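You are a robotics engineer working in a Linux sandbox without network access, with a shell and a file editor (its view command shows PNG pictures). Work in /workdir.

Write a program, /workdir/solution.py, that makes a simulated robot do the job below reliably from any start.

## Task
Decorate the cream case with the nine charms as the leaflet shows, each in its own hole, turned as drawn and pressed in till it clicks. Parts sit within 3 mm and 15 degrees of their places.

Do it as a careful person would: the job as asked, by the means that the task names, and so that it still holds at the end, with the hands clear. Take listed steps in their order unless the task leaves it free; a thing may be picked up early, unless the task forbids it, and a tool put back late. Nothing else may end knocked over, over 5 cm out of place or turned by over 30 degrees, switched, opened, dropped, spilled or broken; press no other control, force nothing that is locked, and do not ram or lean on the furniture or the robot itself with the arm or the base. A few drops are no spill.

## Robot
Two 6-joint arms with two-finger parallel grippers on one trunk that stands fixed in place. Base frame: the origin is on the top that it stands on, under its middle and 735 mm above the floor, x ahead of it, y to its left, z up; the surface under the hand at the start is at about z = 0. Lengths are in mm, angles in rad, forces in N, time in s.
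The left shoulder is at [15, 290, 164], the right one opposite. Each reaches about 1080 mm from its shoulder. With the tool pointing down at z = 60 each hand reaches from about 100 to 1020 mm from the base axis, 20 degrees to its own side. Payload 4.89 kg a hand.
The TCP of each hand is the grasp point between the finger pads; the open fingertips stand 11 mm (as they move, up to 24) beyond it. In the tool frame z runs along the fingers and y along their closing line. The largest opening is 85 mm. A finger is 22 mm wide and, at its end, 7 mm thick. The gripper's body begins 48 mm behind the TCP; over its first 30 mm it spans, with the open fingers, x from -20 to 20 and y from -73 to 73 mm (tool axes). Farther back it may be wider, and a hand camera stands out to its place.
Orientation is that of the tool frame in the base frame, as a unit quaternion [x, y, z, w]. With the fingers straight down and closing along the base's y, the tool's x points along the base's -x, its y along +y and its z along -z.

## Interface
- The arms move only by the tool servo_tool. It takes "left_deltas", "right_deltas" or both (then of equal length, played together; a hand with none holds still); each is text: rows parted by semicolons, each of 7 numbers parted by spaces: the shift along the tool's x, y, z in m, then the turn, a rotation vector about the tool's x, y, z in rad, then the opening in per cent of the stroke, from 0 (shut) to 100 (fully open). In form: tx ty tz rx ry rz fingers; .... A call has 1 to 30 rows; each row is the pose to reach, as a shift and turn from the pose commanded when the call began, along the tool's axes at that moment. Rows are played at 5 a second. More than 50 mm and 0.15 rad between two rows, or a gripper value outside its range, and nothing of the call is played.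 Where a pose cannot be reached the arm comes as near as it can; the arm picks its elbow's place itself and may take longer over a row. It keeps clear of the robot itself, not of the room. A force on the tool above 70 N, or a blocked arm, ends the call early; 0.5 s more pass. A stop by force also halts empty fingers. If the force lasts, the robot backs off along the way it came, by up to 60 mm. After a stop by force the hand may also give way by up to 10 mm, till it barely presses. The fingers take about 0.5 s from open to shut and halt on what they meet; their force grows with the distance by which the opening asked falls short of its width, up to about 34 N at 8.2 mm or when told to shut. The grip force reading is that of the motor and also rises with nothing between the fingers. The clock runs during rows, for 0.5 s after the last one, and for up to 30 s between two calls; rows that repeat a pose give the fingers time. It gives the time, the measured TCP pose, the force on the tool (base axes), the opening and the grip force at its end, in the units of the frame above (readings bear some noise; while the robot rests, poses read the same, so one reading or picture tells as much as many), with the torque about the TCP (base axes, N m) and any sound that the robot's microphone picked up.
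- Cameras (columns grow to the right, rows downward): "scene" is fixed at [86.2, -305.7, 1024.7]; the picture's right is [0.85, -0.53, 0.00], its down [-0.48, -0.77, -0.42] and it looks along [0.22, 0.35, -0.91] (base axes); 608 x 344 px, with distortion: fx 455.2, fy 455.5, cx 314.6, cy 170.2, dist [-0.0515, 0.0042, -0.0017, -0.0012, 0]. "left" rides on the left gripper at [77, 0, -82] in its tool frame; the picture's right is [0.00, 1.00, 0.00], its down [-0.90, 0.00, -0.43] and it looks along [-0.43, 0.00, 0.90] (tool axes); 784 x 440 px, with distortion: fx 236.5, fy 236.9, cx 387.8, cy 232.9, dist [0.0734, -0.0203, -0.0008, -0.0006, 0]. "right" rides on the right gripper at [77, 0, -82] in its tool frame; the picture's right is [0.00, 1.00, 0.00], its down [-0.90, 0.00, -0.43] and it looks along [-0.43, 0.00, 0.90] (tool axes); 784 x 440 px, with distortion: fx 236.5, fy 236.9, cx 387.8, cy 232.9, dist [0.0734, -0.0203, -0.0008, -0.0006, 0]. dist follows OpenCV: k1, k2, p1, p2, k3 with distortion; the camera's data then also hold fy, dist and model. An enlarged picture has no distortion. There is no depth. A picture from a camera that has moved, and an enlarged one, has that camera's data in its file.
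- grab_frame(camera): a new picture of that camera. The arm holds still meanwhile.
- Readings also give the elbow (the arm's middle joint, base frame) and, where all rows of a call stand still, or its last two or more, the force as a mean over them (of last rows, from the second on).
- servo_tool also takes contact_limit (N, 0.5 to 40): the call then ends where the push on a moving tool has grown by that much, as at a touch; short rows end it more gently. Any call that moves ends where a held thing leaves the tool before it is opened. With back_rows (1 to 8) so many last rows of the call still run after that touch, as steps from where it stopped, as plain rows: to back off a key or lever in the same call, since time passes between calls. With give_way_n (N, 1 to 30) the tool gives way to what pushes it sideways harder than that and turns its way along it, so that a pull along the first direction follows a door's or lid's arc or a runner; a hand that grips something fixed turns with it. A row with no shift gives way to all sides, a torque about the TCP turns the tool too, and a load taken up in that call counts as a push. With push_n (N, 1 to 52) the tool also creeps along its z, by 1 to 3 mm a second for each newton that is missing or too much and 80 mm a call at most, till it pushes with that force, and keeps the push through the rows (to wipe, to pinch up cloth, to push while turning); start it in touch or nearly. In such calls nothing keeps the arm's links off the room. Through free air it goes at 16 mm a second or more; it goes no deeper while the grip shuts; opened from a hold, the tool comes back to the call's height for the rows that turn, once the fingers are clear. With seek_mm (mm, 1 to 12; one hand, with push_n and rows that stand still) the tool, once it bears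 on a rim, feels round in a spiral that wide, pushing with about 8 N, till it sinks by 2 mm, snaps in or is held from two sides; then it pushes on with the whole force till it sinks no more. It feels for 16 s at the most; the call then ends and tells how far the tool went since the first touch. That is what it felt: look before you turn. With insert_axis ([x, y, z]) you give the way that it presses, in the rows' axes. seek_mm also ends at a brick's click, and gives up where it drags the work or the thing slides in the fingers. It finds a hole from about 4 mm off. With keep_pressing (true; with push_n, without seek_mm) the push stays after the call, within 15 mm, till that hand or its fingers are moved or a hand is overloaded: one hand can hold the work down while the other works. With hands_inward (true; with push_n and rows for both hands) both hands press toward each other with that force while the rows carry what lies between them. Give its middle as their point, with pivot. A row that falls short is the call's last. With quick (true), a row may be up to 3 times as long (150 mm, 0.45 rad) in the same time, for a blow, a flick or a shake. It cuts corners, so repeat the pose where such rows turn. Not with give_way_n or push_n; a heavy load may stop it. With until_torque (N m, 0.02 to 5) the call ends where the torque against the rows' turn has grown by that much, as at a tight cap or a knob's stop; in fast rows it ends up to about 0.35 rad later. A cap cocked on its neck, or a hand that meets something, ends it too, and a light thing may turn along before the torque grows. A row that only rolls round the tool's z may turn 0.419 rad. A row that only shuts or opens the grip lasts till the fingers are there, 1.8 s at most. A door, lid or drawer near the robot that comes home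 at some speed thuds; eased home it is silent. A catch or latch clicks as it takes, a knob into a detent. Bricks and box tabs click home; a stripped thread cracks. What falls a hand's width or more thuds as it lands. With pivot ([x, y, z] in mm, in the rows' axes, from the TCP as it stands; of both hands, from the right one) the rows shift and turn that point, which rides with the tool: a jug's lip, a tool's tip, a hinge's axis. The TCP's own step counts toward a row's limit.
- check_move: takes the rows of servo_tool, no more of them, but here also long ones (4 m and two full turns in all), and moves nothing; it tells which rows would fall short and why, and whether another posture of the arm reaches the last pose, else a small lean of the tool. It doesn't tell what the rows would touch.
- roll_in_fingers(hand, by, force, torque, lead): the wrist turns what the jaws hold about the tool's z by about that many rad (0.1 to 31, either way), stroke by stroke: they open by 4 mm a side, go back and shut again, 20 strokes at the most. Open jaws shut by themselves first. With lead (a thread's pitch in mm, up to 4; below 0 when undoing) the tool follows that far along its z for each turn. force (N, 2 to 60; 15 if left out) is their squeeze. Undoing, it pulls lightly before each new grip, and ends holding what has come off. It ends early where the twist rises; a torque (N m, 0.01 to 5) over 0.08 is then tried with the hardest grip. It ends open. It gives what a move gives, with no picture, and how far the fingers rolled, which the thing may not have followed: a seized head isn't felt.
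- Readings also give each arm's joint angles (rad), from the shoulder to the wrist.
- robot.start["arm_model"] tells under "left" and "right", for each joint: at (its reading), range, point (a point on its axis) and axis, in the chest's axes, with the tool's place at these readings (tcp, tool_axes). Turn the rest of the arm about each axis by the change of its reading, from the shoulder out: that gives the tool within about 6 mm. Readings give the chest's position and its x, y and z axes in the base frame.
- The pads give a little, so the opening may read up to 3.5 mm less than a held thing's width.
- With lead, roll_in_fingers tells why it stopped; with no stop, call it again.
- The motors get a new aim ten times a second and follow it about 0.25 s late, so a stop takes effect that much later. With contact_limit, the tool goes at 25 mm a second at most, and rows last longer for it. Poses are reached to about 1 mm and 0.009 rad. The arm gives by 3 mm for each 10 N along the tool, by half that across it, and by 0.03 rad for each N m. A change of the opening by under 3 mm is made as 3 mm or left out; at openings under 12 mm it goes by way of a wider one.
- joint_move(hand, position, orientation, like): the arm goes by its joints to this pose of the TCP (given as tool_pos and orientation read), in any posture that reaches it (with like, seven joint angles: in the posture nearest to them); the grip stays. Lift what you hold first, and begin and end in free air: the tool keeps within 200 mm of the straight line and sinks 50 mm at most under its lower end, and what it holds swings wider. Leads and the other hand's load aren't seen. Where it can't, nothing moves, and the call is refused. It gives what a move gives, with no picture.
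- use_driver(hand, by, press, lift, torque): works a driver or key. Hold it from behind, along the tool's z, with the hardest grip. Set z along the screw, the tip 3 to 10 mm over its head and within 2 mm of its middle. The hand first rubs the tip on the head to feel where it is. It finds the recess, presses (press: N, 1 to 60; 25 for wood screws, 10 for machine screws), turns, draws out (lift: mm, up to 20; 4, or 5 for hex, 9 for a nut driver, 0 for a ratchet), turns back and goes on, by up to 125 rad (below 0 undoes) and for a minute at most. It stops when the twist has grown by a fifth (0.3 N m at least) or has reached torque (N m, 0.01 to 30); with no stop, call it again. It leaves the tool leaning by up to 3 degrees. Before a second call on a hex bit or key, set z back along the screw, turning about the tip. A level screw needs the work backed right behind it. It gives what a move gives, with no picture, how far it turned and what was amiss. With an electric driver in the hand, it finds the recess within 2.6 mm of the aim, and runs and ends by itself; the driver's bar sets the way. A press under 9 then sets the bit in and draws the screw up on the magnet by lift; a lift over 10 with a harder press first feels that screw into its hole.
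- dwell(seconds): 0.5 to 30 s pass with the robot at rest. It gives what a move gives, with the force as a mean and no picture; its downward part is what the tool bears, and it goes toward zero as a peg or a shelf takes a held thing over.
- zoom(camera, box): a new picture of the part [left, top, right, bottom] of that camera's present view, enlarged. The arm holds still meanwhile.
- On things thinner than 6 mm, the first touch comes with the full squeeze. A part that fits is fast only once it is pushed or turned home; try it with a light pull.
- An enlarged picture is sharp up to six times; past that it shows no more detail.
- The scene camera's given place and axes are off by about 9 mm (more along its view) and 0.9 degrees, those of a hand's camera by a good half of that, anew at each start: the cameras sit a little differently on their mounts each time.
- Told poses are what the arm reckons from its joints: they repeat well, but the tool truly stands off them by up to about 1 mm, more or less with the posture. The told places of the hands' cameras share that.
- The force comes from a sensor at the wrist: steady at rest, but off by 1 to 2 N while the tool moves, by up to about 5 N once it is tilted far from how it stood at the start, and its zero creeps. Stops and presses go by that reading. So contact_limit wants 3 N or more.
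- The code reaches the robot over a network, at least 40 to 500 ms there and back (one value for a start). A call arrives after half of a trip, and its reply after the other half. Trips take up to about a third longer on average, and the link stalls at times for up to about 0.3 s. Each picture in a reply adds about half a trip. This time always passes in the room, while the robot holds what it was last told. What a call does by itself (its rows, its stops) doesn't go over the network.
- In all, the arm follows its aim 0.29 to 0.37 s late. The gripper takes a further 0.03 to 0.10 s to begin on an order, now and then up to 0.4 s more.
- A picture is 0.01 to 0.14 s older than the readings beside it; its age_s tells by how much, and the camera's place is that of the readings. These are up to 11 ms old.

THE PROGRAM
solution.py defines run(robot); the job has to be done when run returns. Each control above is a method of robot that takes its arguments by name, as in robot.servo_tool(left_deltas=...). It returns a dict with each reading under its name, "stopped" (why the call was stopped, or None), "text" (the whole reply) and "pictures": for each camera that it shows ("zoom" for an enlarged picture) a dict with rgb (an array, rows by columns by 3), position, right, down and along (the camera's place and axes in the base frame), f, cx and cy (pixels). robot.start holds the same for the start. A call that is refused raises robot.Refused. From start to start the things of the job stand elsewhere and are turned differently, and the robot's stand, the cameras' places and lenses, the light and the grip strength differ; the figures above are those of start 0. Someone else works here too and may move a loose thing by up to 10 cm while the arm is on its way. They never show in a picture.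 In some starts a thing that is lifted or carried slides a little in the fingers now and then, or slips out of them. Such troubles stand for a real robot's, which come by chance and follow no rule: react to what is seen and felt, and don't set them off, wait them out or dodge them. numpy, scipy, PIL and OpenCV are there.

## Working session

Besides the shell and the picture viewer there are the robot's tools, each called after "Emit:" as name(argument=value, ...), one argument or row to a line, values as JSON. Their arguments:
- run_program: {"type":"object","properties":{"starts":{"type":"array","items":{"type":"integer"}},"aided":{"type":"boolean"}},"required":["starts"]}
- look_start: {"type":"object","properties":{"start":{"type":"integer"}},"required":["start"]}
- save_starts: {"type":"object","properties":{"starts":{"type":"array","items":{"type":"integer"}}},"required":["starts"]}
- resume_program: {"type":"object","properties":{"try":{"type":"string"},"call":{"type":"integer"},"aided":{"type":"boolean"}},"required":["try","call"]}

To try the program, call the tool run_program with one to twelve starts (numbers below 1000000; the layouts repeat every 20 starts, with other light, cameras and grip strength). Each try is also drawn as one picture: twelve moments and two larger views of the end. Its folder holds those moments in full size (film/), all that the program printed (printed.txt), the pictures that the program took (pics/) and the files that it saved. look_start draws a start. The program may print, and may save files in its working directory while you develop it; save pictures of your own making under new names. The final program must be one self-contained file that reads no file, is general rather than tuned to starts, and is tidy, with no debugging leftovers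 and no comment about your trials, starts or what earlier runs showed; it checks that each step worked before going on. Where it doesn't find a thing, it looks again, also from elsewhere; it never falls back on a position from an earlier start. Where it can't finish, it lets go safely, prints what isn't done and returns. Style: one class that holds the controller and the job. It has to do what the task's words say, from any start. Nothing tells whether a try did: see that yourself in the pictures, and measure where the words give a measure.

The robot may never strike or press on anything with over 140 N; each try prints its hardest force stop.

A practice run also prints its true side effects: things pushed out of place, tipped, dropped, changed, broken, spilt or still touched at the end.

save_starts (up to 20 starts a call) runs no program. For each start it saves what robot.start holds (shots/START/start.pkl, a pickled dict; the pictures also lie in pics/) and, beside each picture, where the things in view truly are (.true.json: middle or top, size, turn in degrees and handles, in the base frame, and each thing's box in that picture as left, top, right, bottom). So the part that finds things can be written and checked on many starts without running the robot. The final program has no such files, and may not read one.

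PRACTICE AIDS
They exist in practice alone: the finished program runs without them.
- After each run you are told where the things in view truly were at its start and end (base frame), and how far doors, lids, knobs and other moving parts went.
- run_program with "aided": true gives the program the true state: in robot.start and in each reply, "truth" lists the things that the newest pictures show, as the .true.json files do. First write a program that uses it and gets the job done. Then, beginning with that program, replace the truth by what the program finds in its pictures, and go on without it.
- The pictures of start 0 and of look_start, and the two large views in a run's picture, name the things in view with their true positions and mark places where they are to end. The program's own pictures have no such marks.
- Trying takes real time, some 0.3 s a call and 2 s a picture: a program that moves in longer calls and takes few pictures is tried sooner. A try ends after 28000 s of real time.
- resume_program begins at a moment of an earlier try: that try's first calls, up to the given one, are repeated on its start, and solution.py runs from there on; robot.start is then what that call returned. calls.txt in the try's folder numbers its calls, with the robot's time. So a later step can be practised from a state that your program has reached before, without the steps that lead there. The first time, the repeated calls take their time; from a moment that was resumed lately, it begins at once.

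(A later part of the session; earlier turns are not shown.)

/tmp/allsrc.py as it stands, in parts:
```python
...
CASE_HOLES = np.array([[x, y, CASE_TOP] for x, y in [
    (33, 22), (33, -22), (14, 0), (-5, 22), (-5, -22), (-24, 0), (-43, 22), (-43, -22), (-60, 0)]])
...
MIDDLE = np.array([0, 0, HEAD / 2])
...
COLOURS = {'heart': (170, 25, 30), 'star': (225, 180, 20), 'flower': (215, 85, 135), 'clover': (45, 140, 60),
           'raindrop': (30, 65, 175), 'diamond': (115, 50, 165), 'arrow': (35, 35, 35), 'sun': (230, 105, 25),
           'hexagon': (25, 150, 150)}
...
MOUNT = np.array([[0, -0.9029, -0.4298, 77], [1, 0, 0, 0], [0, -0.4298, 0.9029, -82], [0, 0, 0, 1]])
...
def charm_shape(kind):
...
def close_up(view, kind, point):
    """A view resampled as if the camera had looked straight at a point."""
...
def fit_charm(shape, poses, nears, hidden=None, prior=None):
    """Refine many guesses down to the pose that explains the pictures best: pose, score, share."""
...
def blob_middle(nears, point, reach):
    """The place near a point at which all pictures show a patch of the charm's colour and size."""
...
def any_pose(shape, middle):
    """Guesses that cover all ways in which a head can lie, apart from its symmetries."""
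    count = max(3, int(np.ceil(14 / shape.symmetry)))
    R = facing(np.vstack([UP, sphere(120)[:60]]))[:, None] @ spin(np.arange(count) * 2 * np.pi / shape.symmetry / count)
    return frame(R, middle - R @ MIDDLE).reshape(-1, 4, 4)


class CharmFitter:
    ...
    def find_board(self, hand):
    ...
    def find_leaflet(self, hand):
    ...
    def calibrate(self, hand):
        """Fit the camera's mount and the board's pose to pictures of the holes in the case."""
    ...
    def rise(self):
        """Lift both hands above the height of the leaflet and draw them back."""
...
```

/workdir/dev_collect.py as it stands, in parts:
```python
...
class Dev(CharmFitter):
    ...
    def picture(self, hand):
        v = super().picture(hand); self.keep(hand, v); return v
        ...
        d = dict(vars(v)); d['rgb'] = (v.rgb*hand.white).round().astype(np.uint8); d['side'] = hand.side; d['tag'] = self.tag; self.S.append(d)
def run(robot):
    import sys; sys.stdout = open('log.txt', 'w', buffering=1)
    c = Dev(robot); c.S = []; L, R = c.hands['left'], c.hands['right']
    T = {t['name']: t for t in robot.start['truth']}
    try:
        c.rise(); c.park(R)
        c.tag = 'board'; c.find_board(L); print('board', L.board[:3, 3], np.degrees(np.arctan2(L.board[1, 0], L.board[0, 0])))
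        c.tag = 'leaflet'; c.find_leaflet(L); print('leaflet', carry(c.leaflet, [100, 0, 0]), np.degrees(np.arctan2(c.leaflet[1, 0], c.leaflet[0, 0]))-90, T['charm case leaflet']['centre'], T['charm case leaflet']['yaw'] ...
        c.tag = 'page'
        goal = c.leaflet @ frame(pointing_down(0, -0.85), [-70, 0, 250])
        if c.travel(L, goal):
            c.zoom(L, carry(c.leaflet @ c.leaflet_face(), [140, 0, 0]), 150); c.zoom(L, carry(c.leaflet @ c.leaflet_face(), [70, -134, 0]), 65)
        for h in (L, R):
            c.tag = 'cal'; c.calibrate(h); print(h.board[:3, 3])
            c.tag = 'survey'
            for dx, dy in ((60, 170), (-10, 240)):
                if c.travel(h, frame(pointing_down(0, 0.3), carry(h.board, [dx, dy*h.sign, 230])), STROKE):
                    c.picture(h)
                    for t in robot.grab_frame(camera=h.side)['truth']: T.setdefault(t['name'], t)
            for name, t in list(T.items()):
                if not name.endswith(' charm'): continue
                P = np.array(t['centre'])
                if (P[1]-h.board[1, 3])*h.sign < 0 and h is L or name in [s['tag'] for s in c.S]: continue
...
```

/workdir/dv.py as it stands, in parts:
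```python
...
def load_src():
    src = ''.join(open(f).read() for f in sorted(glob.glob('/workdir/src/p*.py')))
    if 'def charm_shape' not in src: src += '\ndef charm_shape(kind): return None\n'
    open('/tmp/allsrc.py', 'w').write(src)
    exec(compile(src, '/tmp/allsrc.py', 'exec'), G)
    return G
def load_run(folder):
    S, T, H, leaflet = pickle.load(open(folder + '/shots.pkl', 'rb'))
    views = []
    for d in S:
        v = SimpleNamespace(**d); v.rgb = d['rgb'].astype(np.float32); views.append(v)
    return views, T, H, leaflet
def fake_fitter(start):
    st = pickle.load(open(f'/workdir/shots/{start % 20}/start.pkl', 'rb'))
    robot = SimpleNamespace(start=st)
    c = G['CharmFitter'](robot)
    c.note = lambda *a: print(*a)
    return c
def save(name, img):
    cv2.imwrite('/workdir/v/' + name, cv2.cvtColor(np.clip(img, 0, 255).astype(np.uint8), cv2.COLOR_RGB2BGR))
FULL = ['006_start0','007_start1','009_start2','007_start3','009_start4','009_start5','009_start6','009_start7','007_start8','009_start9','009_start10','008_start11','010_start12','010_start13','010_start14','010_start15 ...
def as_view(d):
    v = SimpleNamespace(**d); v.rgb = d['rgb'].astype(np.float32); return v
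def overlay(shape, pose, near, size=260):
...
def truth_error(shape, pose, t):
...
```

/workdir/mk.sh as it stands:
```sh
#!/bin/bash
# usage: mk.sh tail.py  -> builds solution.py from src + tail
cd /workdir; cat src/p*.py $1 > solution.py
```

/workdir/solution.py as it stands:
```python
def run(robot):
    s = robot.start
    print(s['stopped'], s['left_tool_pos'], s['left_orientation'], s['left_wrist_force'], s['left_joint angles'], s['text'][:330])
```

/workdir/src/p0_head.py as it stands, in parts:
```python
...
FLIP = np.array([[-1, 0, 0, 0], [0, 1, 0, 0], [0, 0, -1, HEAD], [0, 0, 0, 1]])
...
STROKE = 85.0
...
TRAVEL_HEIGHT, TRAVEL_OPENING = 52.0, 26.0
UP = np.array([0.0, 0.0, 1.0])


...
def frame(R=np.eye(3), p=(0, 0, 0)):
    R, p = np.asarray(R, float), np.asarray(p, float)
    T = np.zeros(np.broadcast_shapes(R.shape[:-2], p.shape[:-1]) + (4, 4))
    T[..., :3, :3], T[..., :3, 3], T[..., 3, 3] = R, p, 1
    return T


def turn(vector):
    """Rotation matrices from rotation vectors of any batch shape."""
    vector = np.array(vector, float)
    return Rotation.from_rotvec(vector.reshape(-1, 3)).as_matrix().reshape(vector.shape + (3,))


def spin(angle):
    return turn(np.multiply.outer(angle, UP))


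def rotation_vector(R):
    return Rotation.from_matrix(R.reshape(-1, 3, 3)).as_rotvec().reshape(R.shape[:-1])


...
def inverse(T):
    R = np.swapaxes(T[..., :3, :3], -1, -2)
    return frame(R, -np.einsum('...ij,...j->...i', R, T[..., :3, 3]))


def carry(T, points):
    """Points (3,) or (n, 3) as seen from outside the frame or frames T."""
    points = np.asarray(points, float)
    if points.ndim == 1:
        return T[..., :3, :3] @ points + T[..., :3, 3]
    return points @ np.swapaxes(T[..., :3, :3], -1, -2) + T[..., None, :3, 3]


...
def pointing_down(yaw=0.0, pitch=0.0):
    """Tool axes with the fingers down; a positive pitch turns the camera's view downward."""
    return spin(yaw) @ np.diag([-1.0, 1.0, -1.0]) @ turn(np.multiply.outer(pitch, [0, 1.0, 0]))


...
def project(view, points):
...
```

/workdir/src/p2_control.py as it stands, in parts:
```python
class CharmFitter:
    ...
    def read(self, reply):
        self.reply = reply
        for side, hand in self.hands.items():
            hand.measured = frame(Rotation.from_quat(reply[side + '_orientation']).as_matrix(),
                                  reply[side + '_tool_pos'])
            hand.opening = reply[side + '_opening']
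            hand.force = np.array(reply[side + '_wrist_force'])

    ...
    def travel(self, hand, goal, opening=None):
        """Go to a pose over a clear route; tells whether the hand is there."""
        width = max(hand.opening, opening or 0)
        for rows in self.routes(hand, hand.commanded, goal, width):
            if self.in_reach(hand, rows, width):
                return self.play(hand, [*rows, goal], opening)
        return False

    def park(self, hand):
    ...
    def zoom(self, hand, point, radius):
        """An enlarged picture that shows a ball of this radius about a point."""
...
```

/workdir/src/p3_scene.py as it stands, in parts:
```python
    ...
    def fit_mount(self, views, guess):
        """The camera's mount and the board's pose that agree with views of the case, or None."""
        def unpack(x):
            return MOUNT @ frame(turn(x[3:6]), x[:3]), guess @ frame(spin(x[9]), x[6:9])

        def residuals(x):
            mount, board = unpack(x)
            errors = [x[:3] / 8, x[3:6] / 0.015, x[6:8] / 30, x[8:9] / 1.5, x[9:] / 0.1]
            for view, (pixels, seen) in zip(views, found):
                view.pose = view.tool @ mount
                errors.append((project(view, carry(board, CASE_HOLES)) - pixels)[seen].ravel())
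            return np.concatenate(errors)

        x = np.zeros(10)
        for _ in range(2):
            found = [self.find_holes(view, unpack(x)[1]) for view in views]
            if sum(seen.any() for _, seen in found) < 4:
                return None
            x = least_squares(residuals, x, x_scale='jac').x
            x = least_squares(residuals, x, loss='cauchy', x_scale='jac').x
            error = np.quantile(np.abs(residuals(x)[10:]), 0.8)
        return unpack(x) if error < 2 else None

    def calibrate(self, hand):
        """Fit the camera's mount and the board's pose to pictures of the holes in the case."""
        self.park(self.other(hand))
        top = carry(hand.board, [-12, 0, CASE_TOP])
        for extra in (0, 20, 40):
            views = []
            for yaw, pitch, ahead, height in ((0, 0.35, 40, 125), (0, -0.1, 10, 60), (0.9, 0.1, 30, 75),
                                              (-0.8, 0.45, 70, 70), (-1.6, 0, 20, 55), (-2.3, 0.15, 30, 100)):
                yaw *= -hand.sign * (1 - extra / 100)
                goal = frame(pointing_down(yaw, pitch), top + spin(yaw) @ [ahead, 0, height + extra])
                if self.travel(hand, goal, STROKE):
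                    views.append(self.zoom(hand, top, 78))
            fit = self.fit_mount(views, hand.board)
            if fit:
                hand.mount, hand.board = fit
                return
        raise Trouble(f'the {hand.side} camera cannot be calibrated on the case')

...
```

View /workdir/v/a.png

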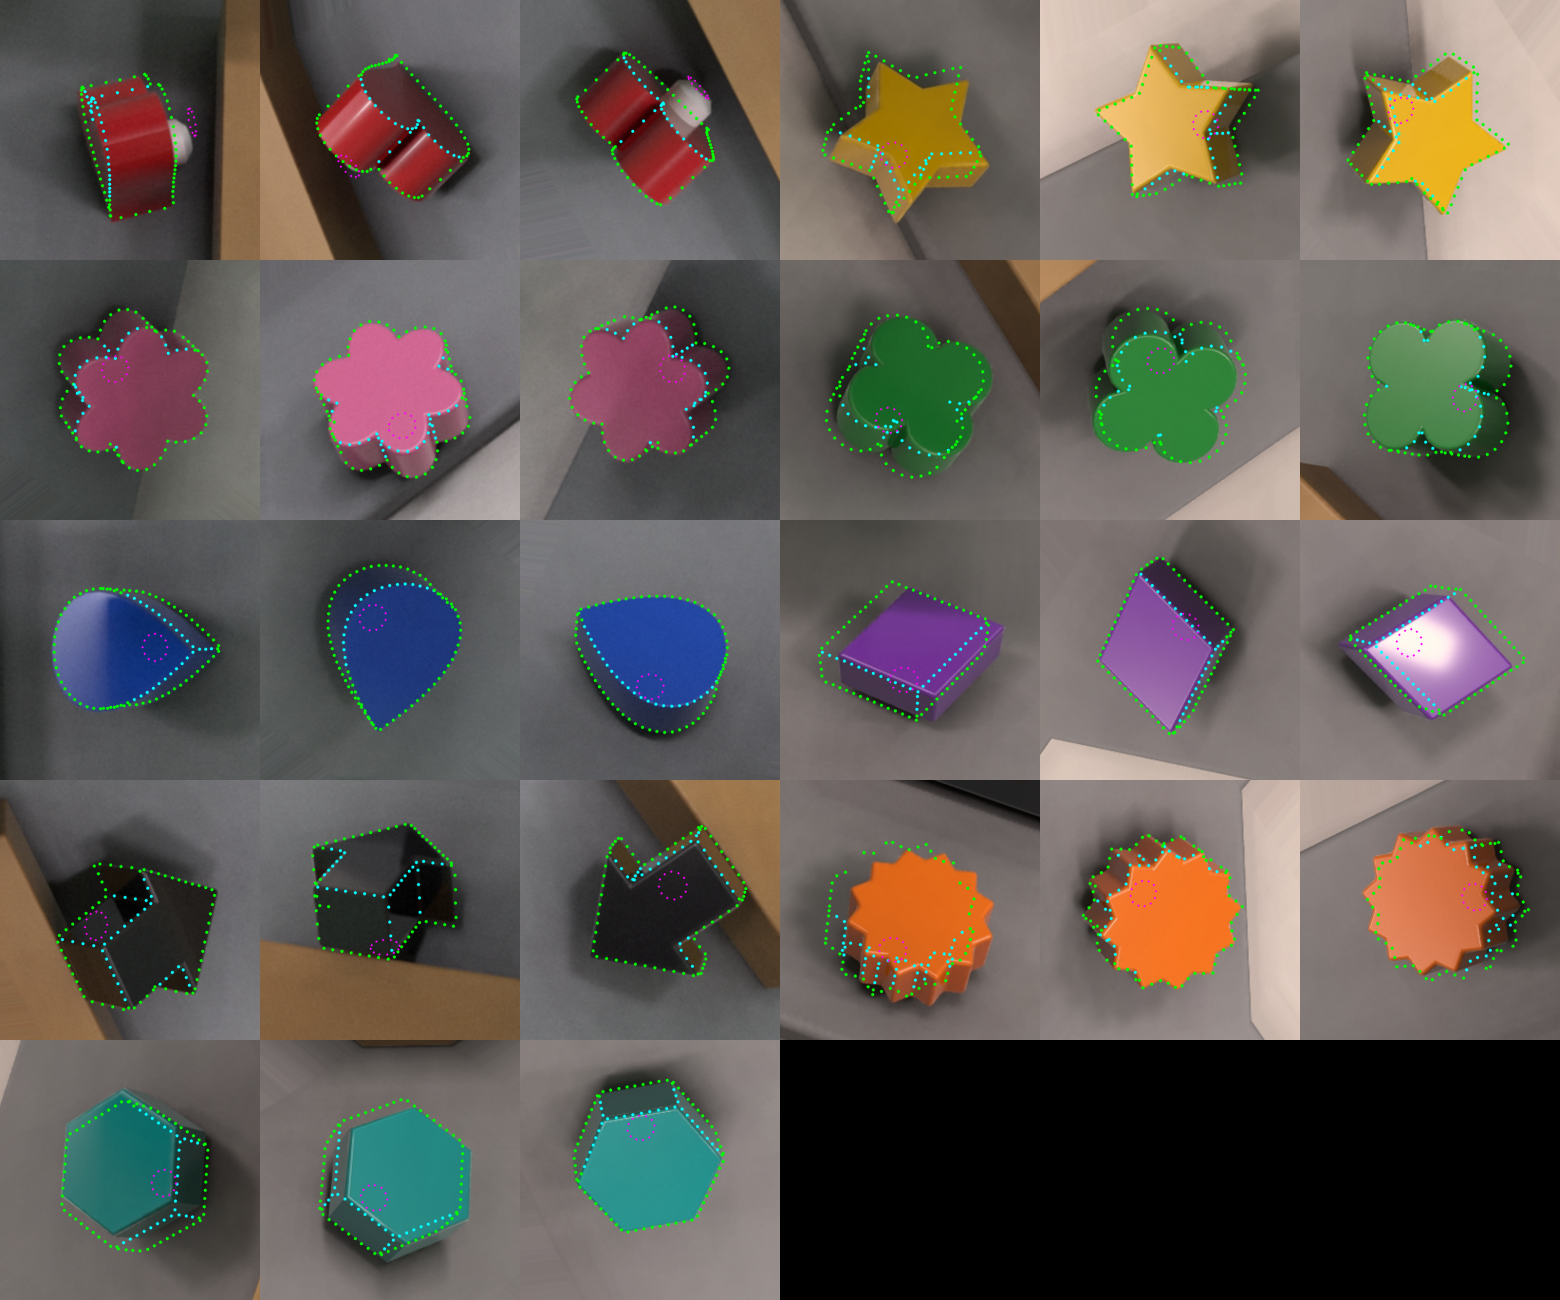

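```bash
cd /workdir && ls runs/010_start15/pics | head -8; cat runs/010_start15/pics/$(ls runs/010_start15/pics | grep zoom.json | tail -1); cat > t10.py <<'EOF'
from dv import *
globals().update(load_src())
views,T,H,lf=load_run('runs/010_start15')
J=[json.load(open(f)) for f in sorted(glob.glob('runs/010_start15/pics/*zoom.json'))]
Z=[v for v in views if v.dist is None]
print(len(J),len(Z))
for v,j in zip(Z,J):
    Tc=frame(np.array([j['right'],j['down'],j['along']]).T,j['position'])
    M=inverse(v.tool)@Tc
    print(v.tag[:14],v.side,M[:3,3].round(2),np.degrees(rotation_vector(MOUNT[:3,:3].T@M[:3,:3])).round(2),round(v.fx),round(v.cx),round(v.cy),v.rgb.shape)
EOF
python t10.py | sed -n '1,26p'
```

```text
000_left.json
000_left.png
000_right.json
000_right.png
000_scene.json
000_scene.png
008_left.json
008_left.png
{"position": [406.1, -32.7, 145.8], "right": [-0.4984, 0.867, 0.0], "down": [0.7816, 0.4493, 0.4327], "along": [0.3751, 0.2157, -0.9016], "f": 1199.5, "cx": 1059.3, "cy": 932.7, "age_s": 0.12}40 40
page left [ 75.74   0.2  -81.43] [-0.07 -0.03 -0.08] 420 392 297 (443, 784, 3)
page left [ 75.74   0.2  -81.43] [-0.07 -0.03 -0.08] 912 855 644 (443, 784, 3)
cal left [ 76.53   0.2  -82.58] [-0.06  0.02  0.13] 654 392 272 (443, 784, 3)
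cal left [ 76.3    0.45 -82.4 ] [-0.   -0.03  0.12] 444 390 240 (443, 784, 3)
cal left [ 76.73   0.57 -82.58] [-0.09  0.08  0.03] 486 393 276 (443, 784, 3)
cal left [ 76.58  -0.23 -82.48] [-0.03 -0.1   0.07] 515 393 322 (443, 784, 3)
cal left [ 76.58  -0.5  -82.59] [ 0.03 -0.03  0.1 ] 431 391 242 (443, 784, 3)
cal left [ 77.38  -0.8  -82.14] [-0.01  0.02  0.07] 561 391 290 (443, 784, 3)
yellow star ch left [ 76.13   0.33 -82.19] [-0.08  0.    0.02] 1434 402 212 (443, 784, 3)
yellow star ch left [ 76.64   0.26 -82.15] [-0.08 -0.03  0.05] 1227 -281 936 (443, 784, 3)
yellow star ch left [ 76.49   0.47 -82.51] [-0.14  0.02 -0.01] 1227 1060 950 (443, 784, 3)
green clover c left [ 76.35   0.58 -82.41] [-0.15 -0.01  0.08] 1423 402 209 (443, 784, 3)
green clover c left [ 76.78   0.36 -82.48] [-0.15 -0.01 -0.  ] 1214 1056 954 (443, 784, 3)
green clover c left [ 76.56   0.53 -82.54] [-0.   -0.02  0.08] 1226 -290 925 (443, 784, 3)
purple diamond left [ 76.34   0.24 -82.35] [-0.02  0.    0.04] 1423 405 212 (443, 784, 3)
purple diamond left [ 75.98   0.11 -82.21] [-0.12 -0.06  0.05] 1239 -290 930 (443, 784, 3)
purple diamond left [ 76.16   0.3  -82.35] [-0.08 -0.05  0.04] 1242 1061 965 (443, 784, 3)
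orange sun cha left [ 76.52   0.83 -82.21] [-0.11 -0.03  0.09] 1446 -168 357 (443, 784, 3)
orange sun cha left [ 76.48   0.47 -82.45] [-0.14  0.06  0.05] 1228 1056 960 (443, 784, 3)
orange sun cha left [ 76.43   0.55 -82.29] [-0.1  -0.1   0.09] 1225 -287 920 (443, 784, 3)
teal hexagon c left [ 76.13  -0.1  -82.44] [-0.05 -0.08  0.04] 1426 -164 364 (443, 784, 3)
teal hexagon c left [ 76.24  -0.32 -82.43] [-0.02 -0.15  0.05] 1214 1049 944 (443, 784, 3)
teal hexagon c left [ 76.9   -0.77 -82.5 ] [-0.   -0.04 -0.  ] 1226 -285 925 (443, 784, 3)
cal right [ 76.52  -0.99 -82.58] [-0.08  0.1   0.07] 654 392 270 (443, 784, 3)
cal right [ 76.25  -0.64 -82.43] [-0.01 -0.01  0.04] 445 392 237 (443, 784, 3)
```

```bash
cd /workdir && cat > t13.py <<'EOF'
from dv import *
globals().update(load_src())
D=pickle.load(open('set.pkl','rb'))
SH={k:charm_shape(k) for k in COLOURS}
ims=[]
for e in [e for e in D if e['start']==15 and e['truth'].get('tilt',0)==0]:
    sh=SH[e['kind']]; V=[as_view(d) for d in e['views']]; t=e['truth']
    lo,hi=sh.outline.min(0),sh.outline.max(0)
    R=spin(np.radians(t['yaw'])); pose=frame(R,t['centre']-R@[*((lo+hi)/2),2])
    N=[close_up(v,e['kind'],carry(pose,MIDDLE)) for v in V]
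    ims.append(np.hstack([overlay(sh,pose,n,200) for n in N]))
    print(e['kind'],e['side'],[ (v.tool[:3,3]).round().tolist() for v in V])
while len(ims)<8: ims.append(ims[0]*0)
save('a.png',np.vstack([np.hstack(ims[i:i+2]) for i in range(0,8,2)]))
EOF
python t13.py; cat runs/010_start15/log.txt
```

```text
star left [[220.0, 145.0, 67.0], [294.0, 89.0, 67.0], [315.0, 162.0, 67.0]]
flower right [[222.0, -45.0, 64.0], [114.0, -107.0, 64.0], [205.0, -140.0, 64.0]]
clover left [[237.0, 203.0, 67.0], [326.0, 164.0, 67.0], [271.0, 112.0, 68.0]]
raindrop right [[337.0, -218.0, 64.0], [346.0, -125.0, 64.0], [276.0, -144.0, 64.0]]
diamond left [[383.0, 249.0, 67.0], [475.0, 237.0, 67.0], [458.0, 311.0, 68.0]]
sun left [[190.0, -22.0, 67.0], [327.0, 42.0, 68.0], [306.0, -32.0, 67.0]]
hexagon left [[341.0, 207.0, 67.0], [276.0, 344.0, 67.0], [349.0, 323.0, 67.0]]
board [345.     8.75  -0.  ] -1.033680271475643e-14
leaflet [612.68875625 -70.50071454   0.        ] -87.99464771704211 [612.0, -71.0, 133.0] -87.0
calibrated left [-3.796e+00  2.030e-01  8.155e+00  8.000e-03  4.000e-03 -2.400e-02
 -4.774e+00 -3.673e+00  1.750e-01  1.700e-02] 1.0 0.7457542910003327
[3.40225550e+02 5.07698360e+00 1.74854605e-01]
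calibrated right [ 6.940e-01 -1.948e+00  3.585e+00  1.000e-03 -3.000e-03 -0.000e+00
 -5.446e+00 -3.881e+00 -1.058e+00 -4.000e-03] 1.0 0.7092825601556115
[339.55443649   4.86915785  -1.05778759]
```

View /workdir/v/a.png

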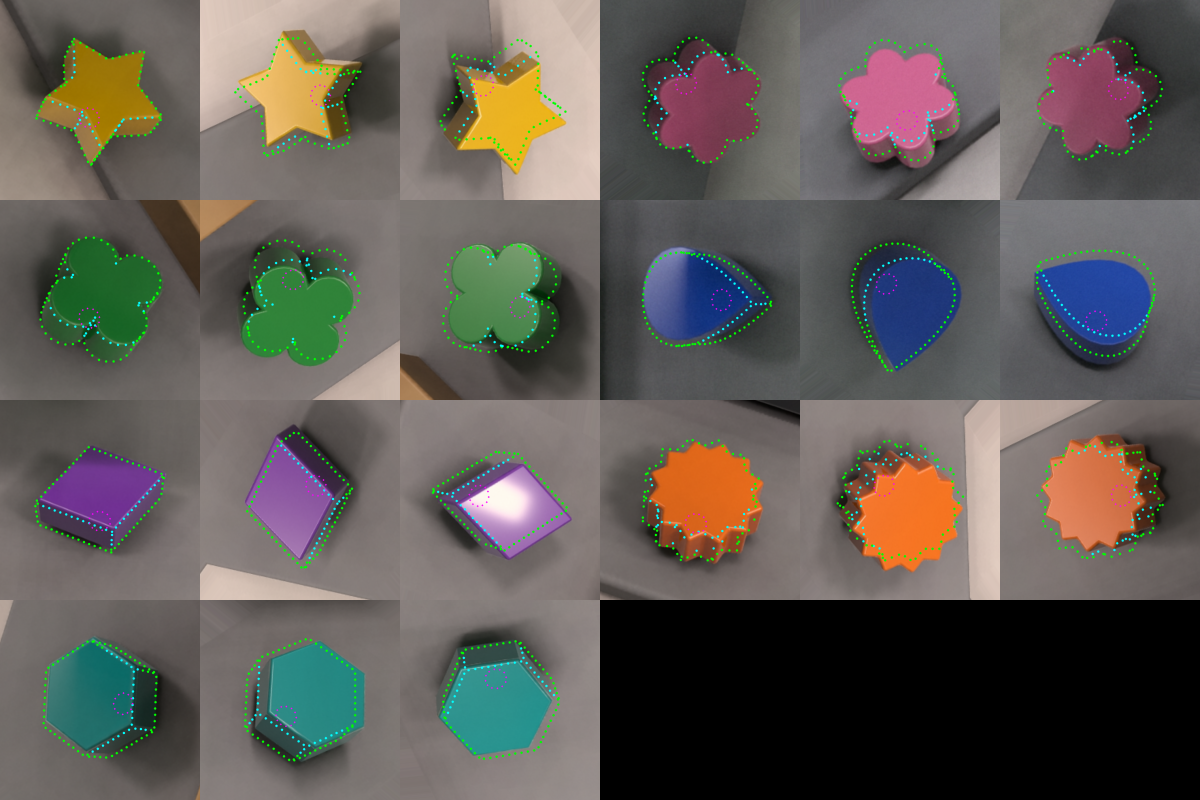

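```bash
cd /workdir && cat > t14.py <<'EOF'
from dv import *
globals().update(load_src())
rng=np.random.default_rng(0)
top=np.array([-12,0,32.])
def mk(tool): return SimpleNamespace(tool=tool,pose=tool@MOUNT,fx=500,fy=500,cx=0,cy=0,dist=None)
def trial(spec):
    tools=[frame(pointing_down(y,p),top+spin(y)@[a,s,h]) for y,p,a,s,h in spec]
    for t in tools:
        l=carry(inverse(t@MOUNT),CASE_HOLES); u=l[:,:2]/l[:,2:]
        if (np.abs(u)>[1.55,0.85]).any(): print('  out of picture',u.min(0).round(2),u.max(0).round(2))
    X=[]
    for k in range(40):
        obs=[project(mk(t@frame(turn(rng.normal(0,0.0006,3)),rng.normal(0,0.15,3))),CASE_HOLES)+rng.normal(0,0.3,(9,2)) for t in tools]
        def res(x):
            m=MOUNT@frame(turn(x[3:6]),x[:3]); b=frame(spin(x[9]),x[6:9]); e=[x[:3]/8,x[3:6]/.015,x[8:9]/1.5]
            for t,o in zip(tools,obs):
                v=mk(t); v.pose=t@m; e.append((project(v,carry(b,CASE_HOLES))-o).ravel())
            return np.concatenate(e)
        X.append(least_squares(res,np.zeros(10),x_scale='jac').x)
    s=np.std(X,0); print(s[:3].round(2),(s[3:6]*1000).round(1),s[6:9].round(2),(s[9]*1000).round(1))
trial([(0,.35,40,0,125),(0,-.1,10,0,60),(.9,.1,30,0,75),(-.8,.45,70,0,70),(-1.6,0,20,0,55),(-2.3,.15,30,0,100)])
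trial([(0,.35,40,0,125),(0,0,30,90,50),(0,0,30,-90,50),(.9,.1,30,0,75),(-.8,.45,70,0,70),(-1.6,0,20,60,50),(-1.6,0,20,-60,50),(-2.3,-.15,0,0,70)])
trial([(0,.35,40,0,125),(0,0,30,90,50),(0,0,30,-90,50),(0,-.45,-40,0,70),(.9,.1,30,0,75),(-.8,.5,100,0,60),(-1.6,0,60,60,50),(-1.6,0,0,-60,50),(-2.3,-.15,0,0,70)])
trial([(0,.45,60,0,110),(0,0,30,90,50),(0,0,30,-90,50),(0,-.5,-30,0,50),(.9,.1,30,50,60),(-.8,.5,100,-40,60),(-1.6,0,60,60,50),(-1.6,-.4,0,-60,50),(-2.4,0,20,0,60)])
EOF
python t14.py
```

```text
[0.45 0.63 0.43] [2.9 2.5 5.4] [0.07 0.09 0.44] 5.4
[0.19 0.43 0.41] [1.8 1.1 1.3] [0.09 0.08 0.41] 1.3
[0.27 0.31 0.29] [1.5 1.5 0.9] [0.08 0.07 0.25] 0.9
[0.23 0.36 0.27] [1.7 1.3 1. ] [0.08 0.07 0.25] 1.0
```

```bash
cd /workdir && python - <<'EOF'
s=open('src/p3_scene.py').read()
a=s.index("        for extra in (0, 20, 40):"); b=s.index("            fit = self.fit_mount(views, hand.board)")
s=s[:a]+'''        for extra in (0, 20, 40):
            views = []
            for yaw, pitch, ahead, aside, height in CALIBRATION_VIEWS:
                yaw *= -hand.sign * (1 - extra / 100)
                place = top + spin(yaw) @ [ahead, -aside * hand.sign, height + extra]
                if self.travel(hand, frame(pointing_down(yaw, pitch), place), STROKE):
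                    views.append(self.zoom(hand, top, 78))
'''+s[b:]
s=s.replace("if sum(seen.any() for _, seen in found) < 4:","if sum(seen.any() for _, seen in found) < 5:")
open('src/p3_scene.py','w').write(s)
s=open('src/p0_head.py').read()
s=s.replace("UP = np.array([0.0, 0.0, 1.0])\n","""CALIBRATION_VIEWS = [  # yaw, pitch, and the tool's place from the case: ahead, aside, above
    (0, 0.45, 60, 0, 110), (0, 0, 30, 90, 50), (0, -0.5, -30, 0, 50), (0, 0, 30, -90, 50), (0.9, 0.1, 30, 50, 60),
    (-0.8, 0.5, 100, -40, 60), (-1.6, 0, 60, 60, 50), (-1.6, -0.4, 0, -60, 50), (-2.4, 0, 20, 0, 60)]
UP = np.array([0.0, 0.0, 1.0])
""")
open('src/p0_head.py','w').write(s)
EOF
cat > mkset.py <<'EOF'
from dv import *
import dv
src = ''.join(open(f).read() for f in sorted(glob.glob('/workdir/src/p*.py'))).replace("x[9:] / 0.1]","x[9:] / 0.00005]")
exec(src, G); globals().update(G)
D=[]; CAL={}
for n,r in enumerate(FULL):
    S,T,H,lf=pickle.load(open('runs/'+r+'/shots.pkl','rb')); c=fake_fitter(n)
    for side in ('left','right'):
        V=[as_view(d) for d in S if d['tag']=='cal' and d['side']==side]
        for v in V: v.pose=v.tool@MOUNT
        H[side]=c.fit_mount(V,frame(p=H[side][1][:3,3]*[1,1,0]))
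    CAL[n]=H
    for name,t in T.items():
        if not name.endswith(' charm'): continue
        V=[d for d in S if d['tag']==name]
        if not V: continue
        out=[]
        for d in V:
            d=dict(d); d['pose']=d['tool']@H[d['side']][0]; v=SimpleNamespace(**d); p=project(v,np.array(t['centre'],float))
            x0=int(np.clip(p[0]-260,0,d['rgb'].shape[1]-520)); d['rgb']=d['rgb'][:,x0:x0+520].copy(); d['cx']-=x0; out.append(d)
        D.append(dict(start=n,kind=name.split()[1],side=V[0]['side'],board=H[V[0]['side']][1],views=out,truth=t))
pickle.dump(D,open('set.pkl','wb')); pickle.dump(CAL,open('cal.pkl','wb')); print(len(D))
EOF
python mkset.py
cat > t15.py <<'EOF'
from dv import *
globals().update(load_src())
from multiprocessing import Pool
cv2.setNumThreads(1)
D=pickle.load(open('set.pkl','rb'))
SH={k:charm_shape(k) for k in COLOURS}
def job(i):
    e=D[i]; rng=np.random.default_rng(i)
    sh=SH[e['kind']]; V=[as_view(d) for d in e['views']]
    P=np.array(e['truth']['centre'])+rng.uniform(-4,4,3)
    P,bs=blob_middle([close_up(v,e['kind'],P) for v in V],P,12)
    N=[close_up(v,e['kind'],P) for v in V]
    pose,sc,share=fit_charm(sh,any_pose(sh,P),N)
    er=truth_error(sh,pose,e['truth'])
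    return dict(i=i,pose=pose@FLIP if er[1] else pose,score=sc,share=share,err=er,blob=bs,off=np.linalg.norm(P-carry(pose,MIDDLE)))
with Pool(2) as p: R=p.map(job,range(len(D)))
pickle.dump(R,open('fits.pkl','wb'))
bad=[r for r in R if r['err'][0]>3 or r['share']<0.7]
for r in bad:
    e=D[r['i']]; er=r['err']
    print(r['i'],e['start'],e['kind'],len(e['views']),'tilt',e['truth'].get('tilt',0),f"blob {r['blob']:.2f} off {r['off']:.1f} score {r['score']:.0f} share {r['share']:.2f}",er[2].round(1),round(er[3],1),round(er[4],1))
good=[r for r in R if r not in bad] if 0 else [r for r in R if r['err'][0]<=3 and r['share']>=0.7]
print(len(good),'share',np.percentile([r['share'] for r in good],[0,10,50,90]).round(2),'pos',np.mean([r['err'][2] for r in good],0).round(2),np.std([r['err'][2] for r in good],0).round(2),'tilt',np.percentile([abs(r['err'][3]) for r in good],[50,90,100]).round(1),'yaw',np.percentile([abs(r['err'][4]) for r in good],[50,90,100]).round(1))
EOF
export OMP_NUM_THREADS=1 OPENBLAS_NUM_THREADS=1; time python t15.py
```

```text
175
6 0 arrow 3 tilt 52 blob 0.38 off 3.8 score 4 share 0.48 [-2.2 -3.7 -1.5] 14.8 60.1
36 4 heart 3 tilt 30 blob 0.01 off 3.2 score -35 share 0.20 [ 1.8  3.8 -3.8] 30.3 -162.7
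41 4 arrow 3 tilt 0 blob 0.31 off 4.8 score -3 share 0.43 [  4.6  -4.4 -13.4] 68.3 -142.8
60 6 arrow 3 tilt 0 blob 0.35 off 4.8 score 2 share 0.45 [ 0.8 -0.5 -1.6] 83.6 126.4
78 8 arrow 3 tilt 0 blob 0.32 off 2.2 score -11 share 0.31 [ -0.7  -1.5 -10.7] 82.3 77.4
84 9 clover 3 tilt 90 blob 0.24 off 6.4 score 20 share 0.49 [ 0.  -0.3 -0.5] -2.5 -17.9
96 11 flower 3 tilt 90 blob 0.32 off 3.6 score 77 share 0.84 [-0.2  0.4 -0.2] 0.3 55.2
107 12 arrow 3 tilt 0 blob 0.36 off 6.3 score 46 share 0.67 [ 0.4 -1.  -2.3] 5.7 -1.0
111 12 hexagon 3 tilt 90 blob 0.03 off 5.2 score -30 share 0.30 [ 3.7  1.5 -2.2] 16.3 -8.7
114 13 arrow 3 tilt 0 blob 0.41 off 1.6 score -7 share 0.43 [ 1.  -0.8 -8.9] 87.6 44.4
150 17 flower 3 tilt 0 blob 0.24 off 2.6 score 43 share 0.65 [ 0.   0.5 -0.3] 0.2 0.2
158 18 star 3 tilt 0 blob 0.22 off 2.3 score 45 share 0.64 [-0.6 -0.  -2.5] 0.4 -0.7
163 share [0.72 0.82 0.92 0.97] pos [-0.03  0.08 -0.38] [0.45 0.32 0.65] tilt [0.7 2.  5.2] yaw [0.2 0.7 3.2]
real	0m53.492s
user	1m36.450s
sys	0m5.189s
```

```bash
cd /workdir && cat > show.py <<'EOF'
from dv import *
globals().update(load_src())
D=pickle.load(open('set.pkl','rb')); R=pickle.load(open('fits.pkl','rb'))
ims=[]; SH={}
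for i in map(int,sys.argv[1:]):
    e=D[i]; k=e['kind']; SH.setdefault(k,None); SH[k]=SH[k] or charm_shape(k)
    N=[close_up(as_view(d),k,np.array(e['truth']['centre'],float)) for d in e['views']]
    ims.append(np.hstack([overlay(SH[k],R[i]['pose'],n,240) for n in N]))
if len(ims)%2: ims.append(ims[0]*0)
save('a.png',np.vstack([np.hstack(ims[i:i+2]) for i in range(0,len(ims),2)]))
EOF
python show.py 6 41 60 78 107 114 84 150
```

```text
(no output)
```

View /workdir/v/a.png

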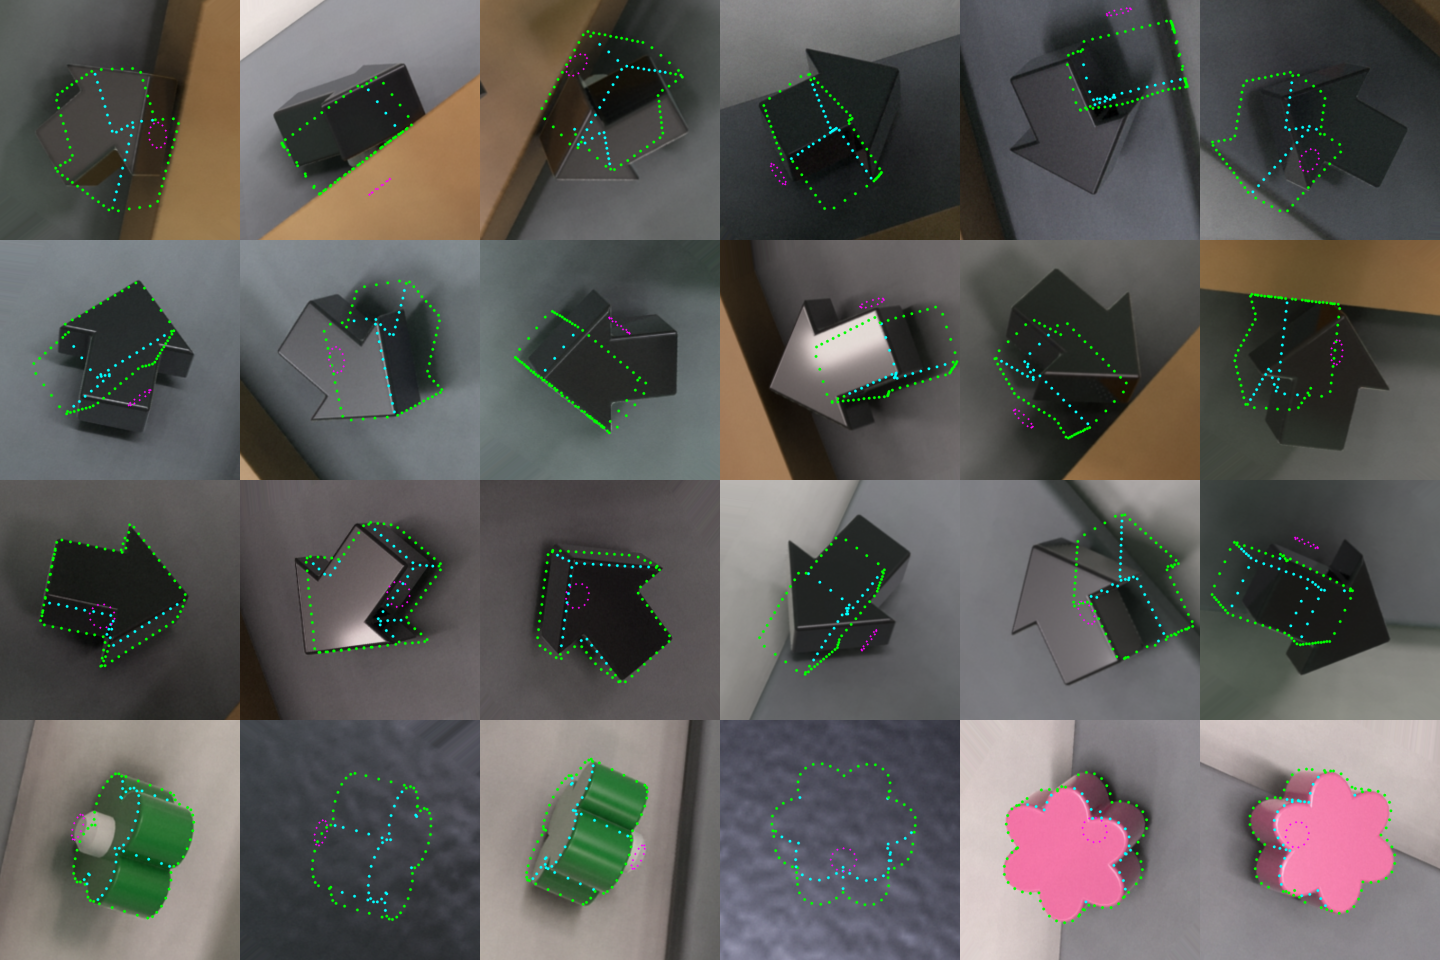

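```bash
cd /workdir && cat > t10.py <<'EOF'
from dv import *
globals().update(load_src())
D=pickle.load(open('set.pkl','rb')); CAL=pickle.load(open('cal.pkl','rb'))
print(D[84]['views'][1]['pose'][:3,3],D[84]['truth']['centre'],D[150]['views'][0]['pose'][:3,3],D[150]['truth']['centre'])
views,T,H,lf=load_run('runs/011_start17')
ims=[]
for v in [v for v in views if v.tag in('survey','board')][:4]:
    v.pose=v.tool@CAL[17][v.side][0]; im=v.rgb.copy()
    for z in (0,30,60,100,150):
        ring=carry(frame(spin(np.arange(24)*np.pi/12)),[50 if z==0 else 25,0,0])+[0,0,z]
        for p in project(v,ring): cv2.circle(im,tuple(np.round(p).astype(int)),1,(255,0,0),-1)
    ims.append(im)
save('a.png',np.vstack([np.hstack(ims[:2]),np.hstack(ims[2:])]))
EOF
python t10.py
```

```text
[ 43.68382752 -14.05866502 141.86323576] [91.0, 27.0, 8.0] [ 47.21345421  -0.70627778 142.16966481] [109.0, -1.0, 12.0]
```

View /workdir/v/a.png

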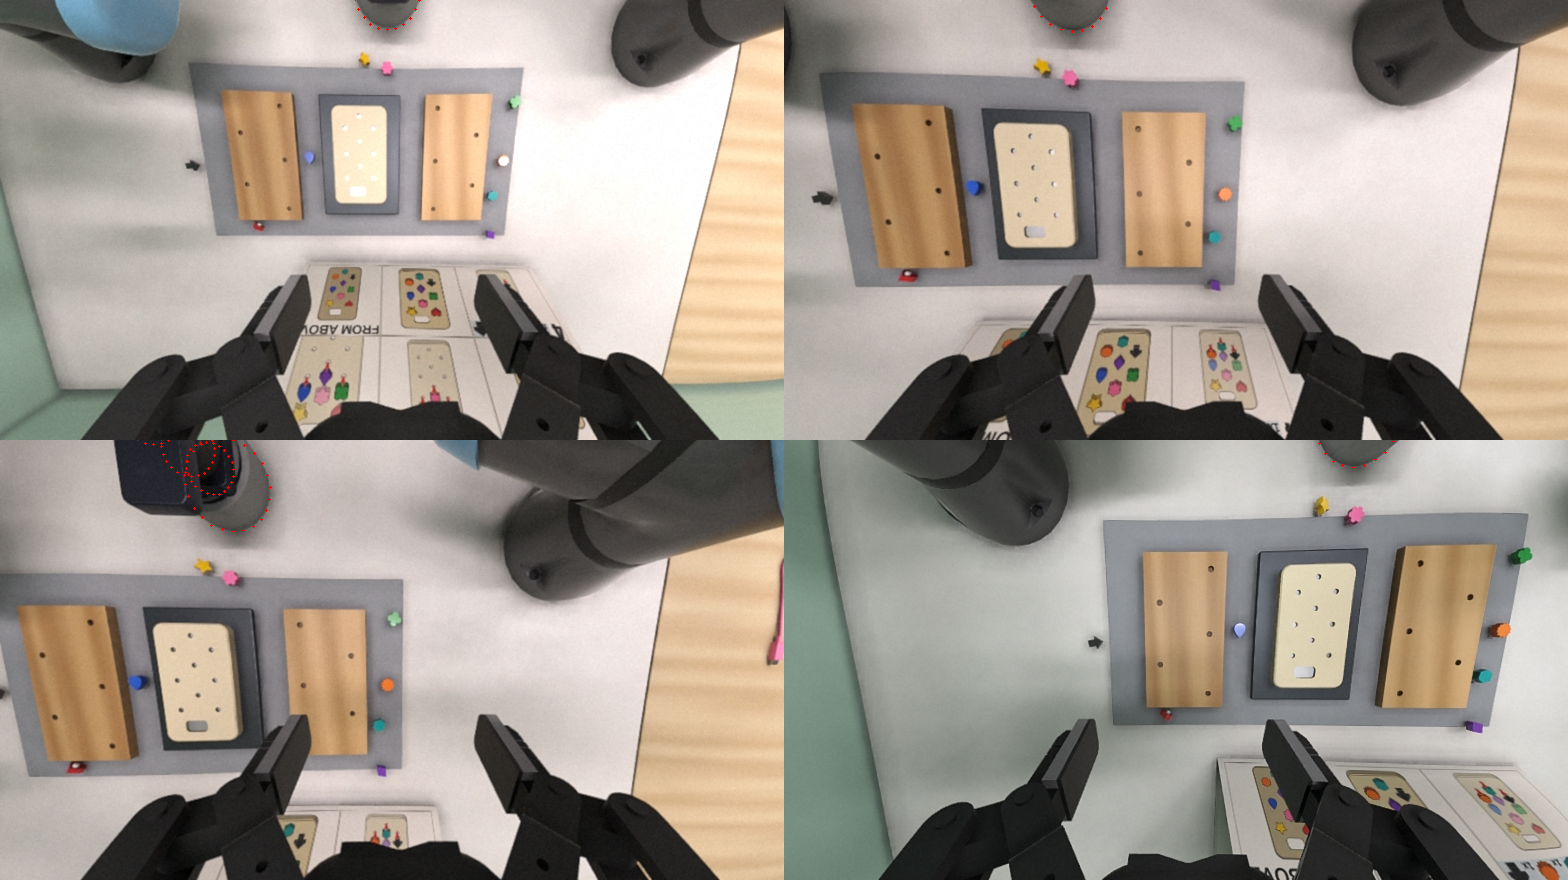

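```bash
cd /workdir
python - <<'EOF'
s=open('/workdir/dev_collect.py').read()
open('/workdir/dev_post.py','w').write(s[:s.index("def run(robot)")]+'''def run(robot):
    import sys; sys.stdout = open('log.txt', 'w', buffering=1)
    c = Dev(robot); c.S = []; L, R = c.hands['left'], c.hands['right']
    try:
        c.rise(); c.park(R); c.tag = 'board'; c.find_board(L); c.find_leaflet(L)
        c.tag = 'cal'; t = time.time(); c.calibrate(L); print(L.board.round(4), len(c.S))
        c.tag = 'post'
        for yaw, pitch, p in ((np.pi*0.9, -0.7, (230, 30, 200)), (-np.pi*0.9, -0.7, (230, -30, 200)), (-np.pi/2-0.2, -0.6, (130, 170, 170)), (np.pi/2, 0.9, (200, 100, 220)), (-2.2, -0.7, (200, 130, 200)), (0, 0.9, (330, 0, 200))):
            ok = c.travel(L, frame(pointing_down(yaw, pitch), p)); print(ok)
            if ok: c.picture(L)
        c.tag = 'cal'; c.calibrate(R); print(R.board.round(4), len(c.S))
    except Exception:
        import traceback; traceback.print_exc(file=sys.stdout)
    pickle.dump((c.S, {}, {s: (h.mount, h.board) for s, h in c.hands.items()}, c.leaflet), open('shots.pkl', 'wb'))
''')
EOF
./mk.sh dev_post.py
```

```text
(no output)
```

Emit:
run_program(
  starts=[15],
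)

```text
start 15: the program ran to its end; ended at 78 s after 87 calls; force stops 0; side effects: none; picture: runs/013_start15/film.png
truly, at the start (base frame, mm): red heart charm middle [424.0, -214.0, 11.0], turned -20.0 degrees; yellow star charm middle [208.0, 147.0, 12.0], turned -38.0 degrees; pink flower charm middle [212.0, -153.0, 12.0], turned -72.0 degrees; green clover charm middle [226.0, 205.0, 12.0], turned 142.0 degrees; blue raindrop charm middle [337.0, -233.0, 12.0], turned -177.0 degrees; purple diamond charm middle [372.0, 245.0, 12.0], turned -15.0 degrees; black arrow charm middle [426.0, -91.0, 14.0], turned 0.0 degrees; orange sun charm middle [220.0, 27.0, 12.0], turned 59.0 degrees; teal hexagon charm middle [291.0, 237.0, 12.0], turned 73.0 degrees; charm case leaflet middle [612.0, -71.0, 133.0], turned -87.0 degrees; cream charm case middle [340.0, 5.0, 25.0], turned -90.0 degrees; charm stand middle [345.0, -153.0, 12.0], turned -90.0 degrees; steel case form middle [340.0, 5.0, 17.0], turned -90.0 degrees; charm stand middle [345.0, 163.0, 12.0], turned -90.0 degrees; charm case board middle [340.0, 5.0, 3.0], turned -90.0 degrees
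truly, at the end (base frame, mm): yellow star charm middle [208.0, 147.0, 12.0], turned -38.0 degrees; pink flower charm middle [212.0, -153.0, 12.0], turned -72.0 degrees; green clover charm middle [226.0, 205.0, 12.0], turned 142.0 degrees; blue raindrop charm middle [337.0, -233.0, 12.0], turned -177.0 degrees; purple diamond charm middle [372.0, 245.0, 12.0], turned -15.0 degrees; black arrow charm middle [426.0, -91.0, 14.0], turned 0.0 degrees; orange sun charm middle [220.0, 27.0, 12.0], turned 59.0 degrees; teal hexagon charm middle [291.0, 237.0, 12.0], turned 73.0 degrees; cream charm case middle [340.0, 5.0, 25.0], turned -90.0 degrees; steel case form middle [340.0, 5.0, 17.0], turned -90.0 degrees; charm case board middle [340.0, 5.0, 3.0], turned -90.0 degrees; charm stand middle [345.0, 163.0, 12.0], turned -90.0 degrees; charm stand middle [345.0, -153.0, 12.0], turned -90.0 degrees; charm case leaflet middle [612.0, -71.0, 133.0], turned -87.0 degrees
```

```bash
cd /workdir && d=$(ls -d runs/*_start15 | tail -1) && cat $d/log.txt && cat > t10.py <<EOF
from dv import *
globals().update(load_src())
views,T,H,lf=load_run('$d')
ims=[]
for v in [v for v in views if v.tag=='post'][:4]:
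    im=v.rgb.copy()*1.4
    for z in range(0,401,50):
        for x,col in ((0,(255,0,0)),(50,(0,255,0)),(100,(0,0,255))):
            p=project(v,np.array([x,0,z],float)); cv2.circle(im,tuple(np.round(p).astype(int)),2,col,-1)
    ims.append(im)
while len(ims)<4: ims.append(ims[0]*0)
save('a.png',np.vstack([np.hstack(ims[:2]),np.hstack(ims[2:])]))
EOF
python t10.py
```

```text
[[ 1.000000e+00  4.000000e-04  0.000000e+00  3.400133e+02]
 [-4.000000e-04  1.000000e+00  0.000000e+00  4.971900e+00]
 [ 0.000000e+00  0.000000e+00  1.000000e+00 -2.081000e-01]
 [ 0.000000e+00  0.000000e+00  0.000000e+00  1.000000e+00]] 10
False
False
False
False
False
True
[[ 1.000000e+00 -2.000000e-04  0.000000e+00  3.394802e+02]
 [ 2.000000e-04  1.000000e+00  0.000000e+00  4.878700e+00]
 [ 0.000000e+00  0.000000e+00  1.000000e+00 -8.234000e-01]
 [ 0.000000e+00  0.000000e+00  0.000000e+00  1.000000e+00]] 19
```

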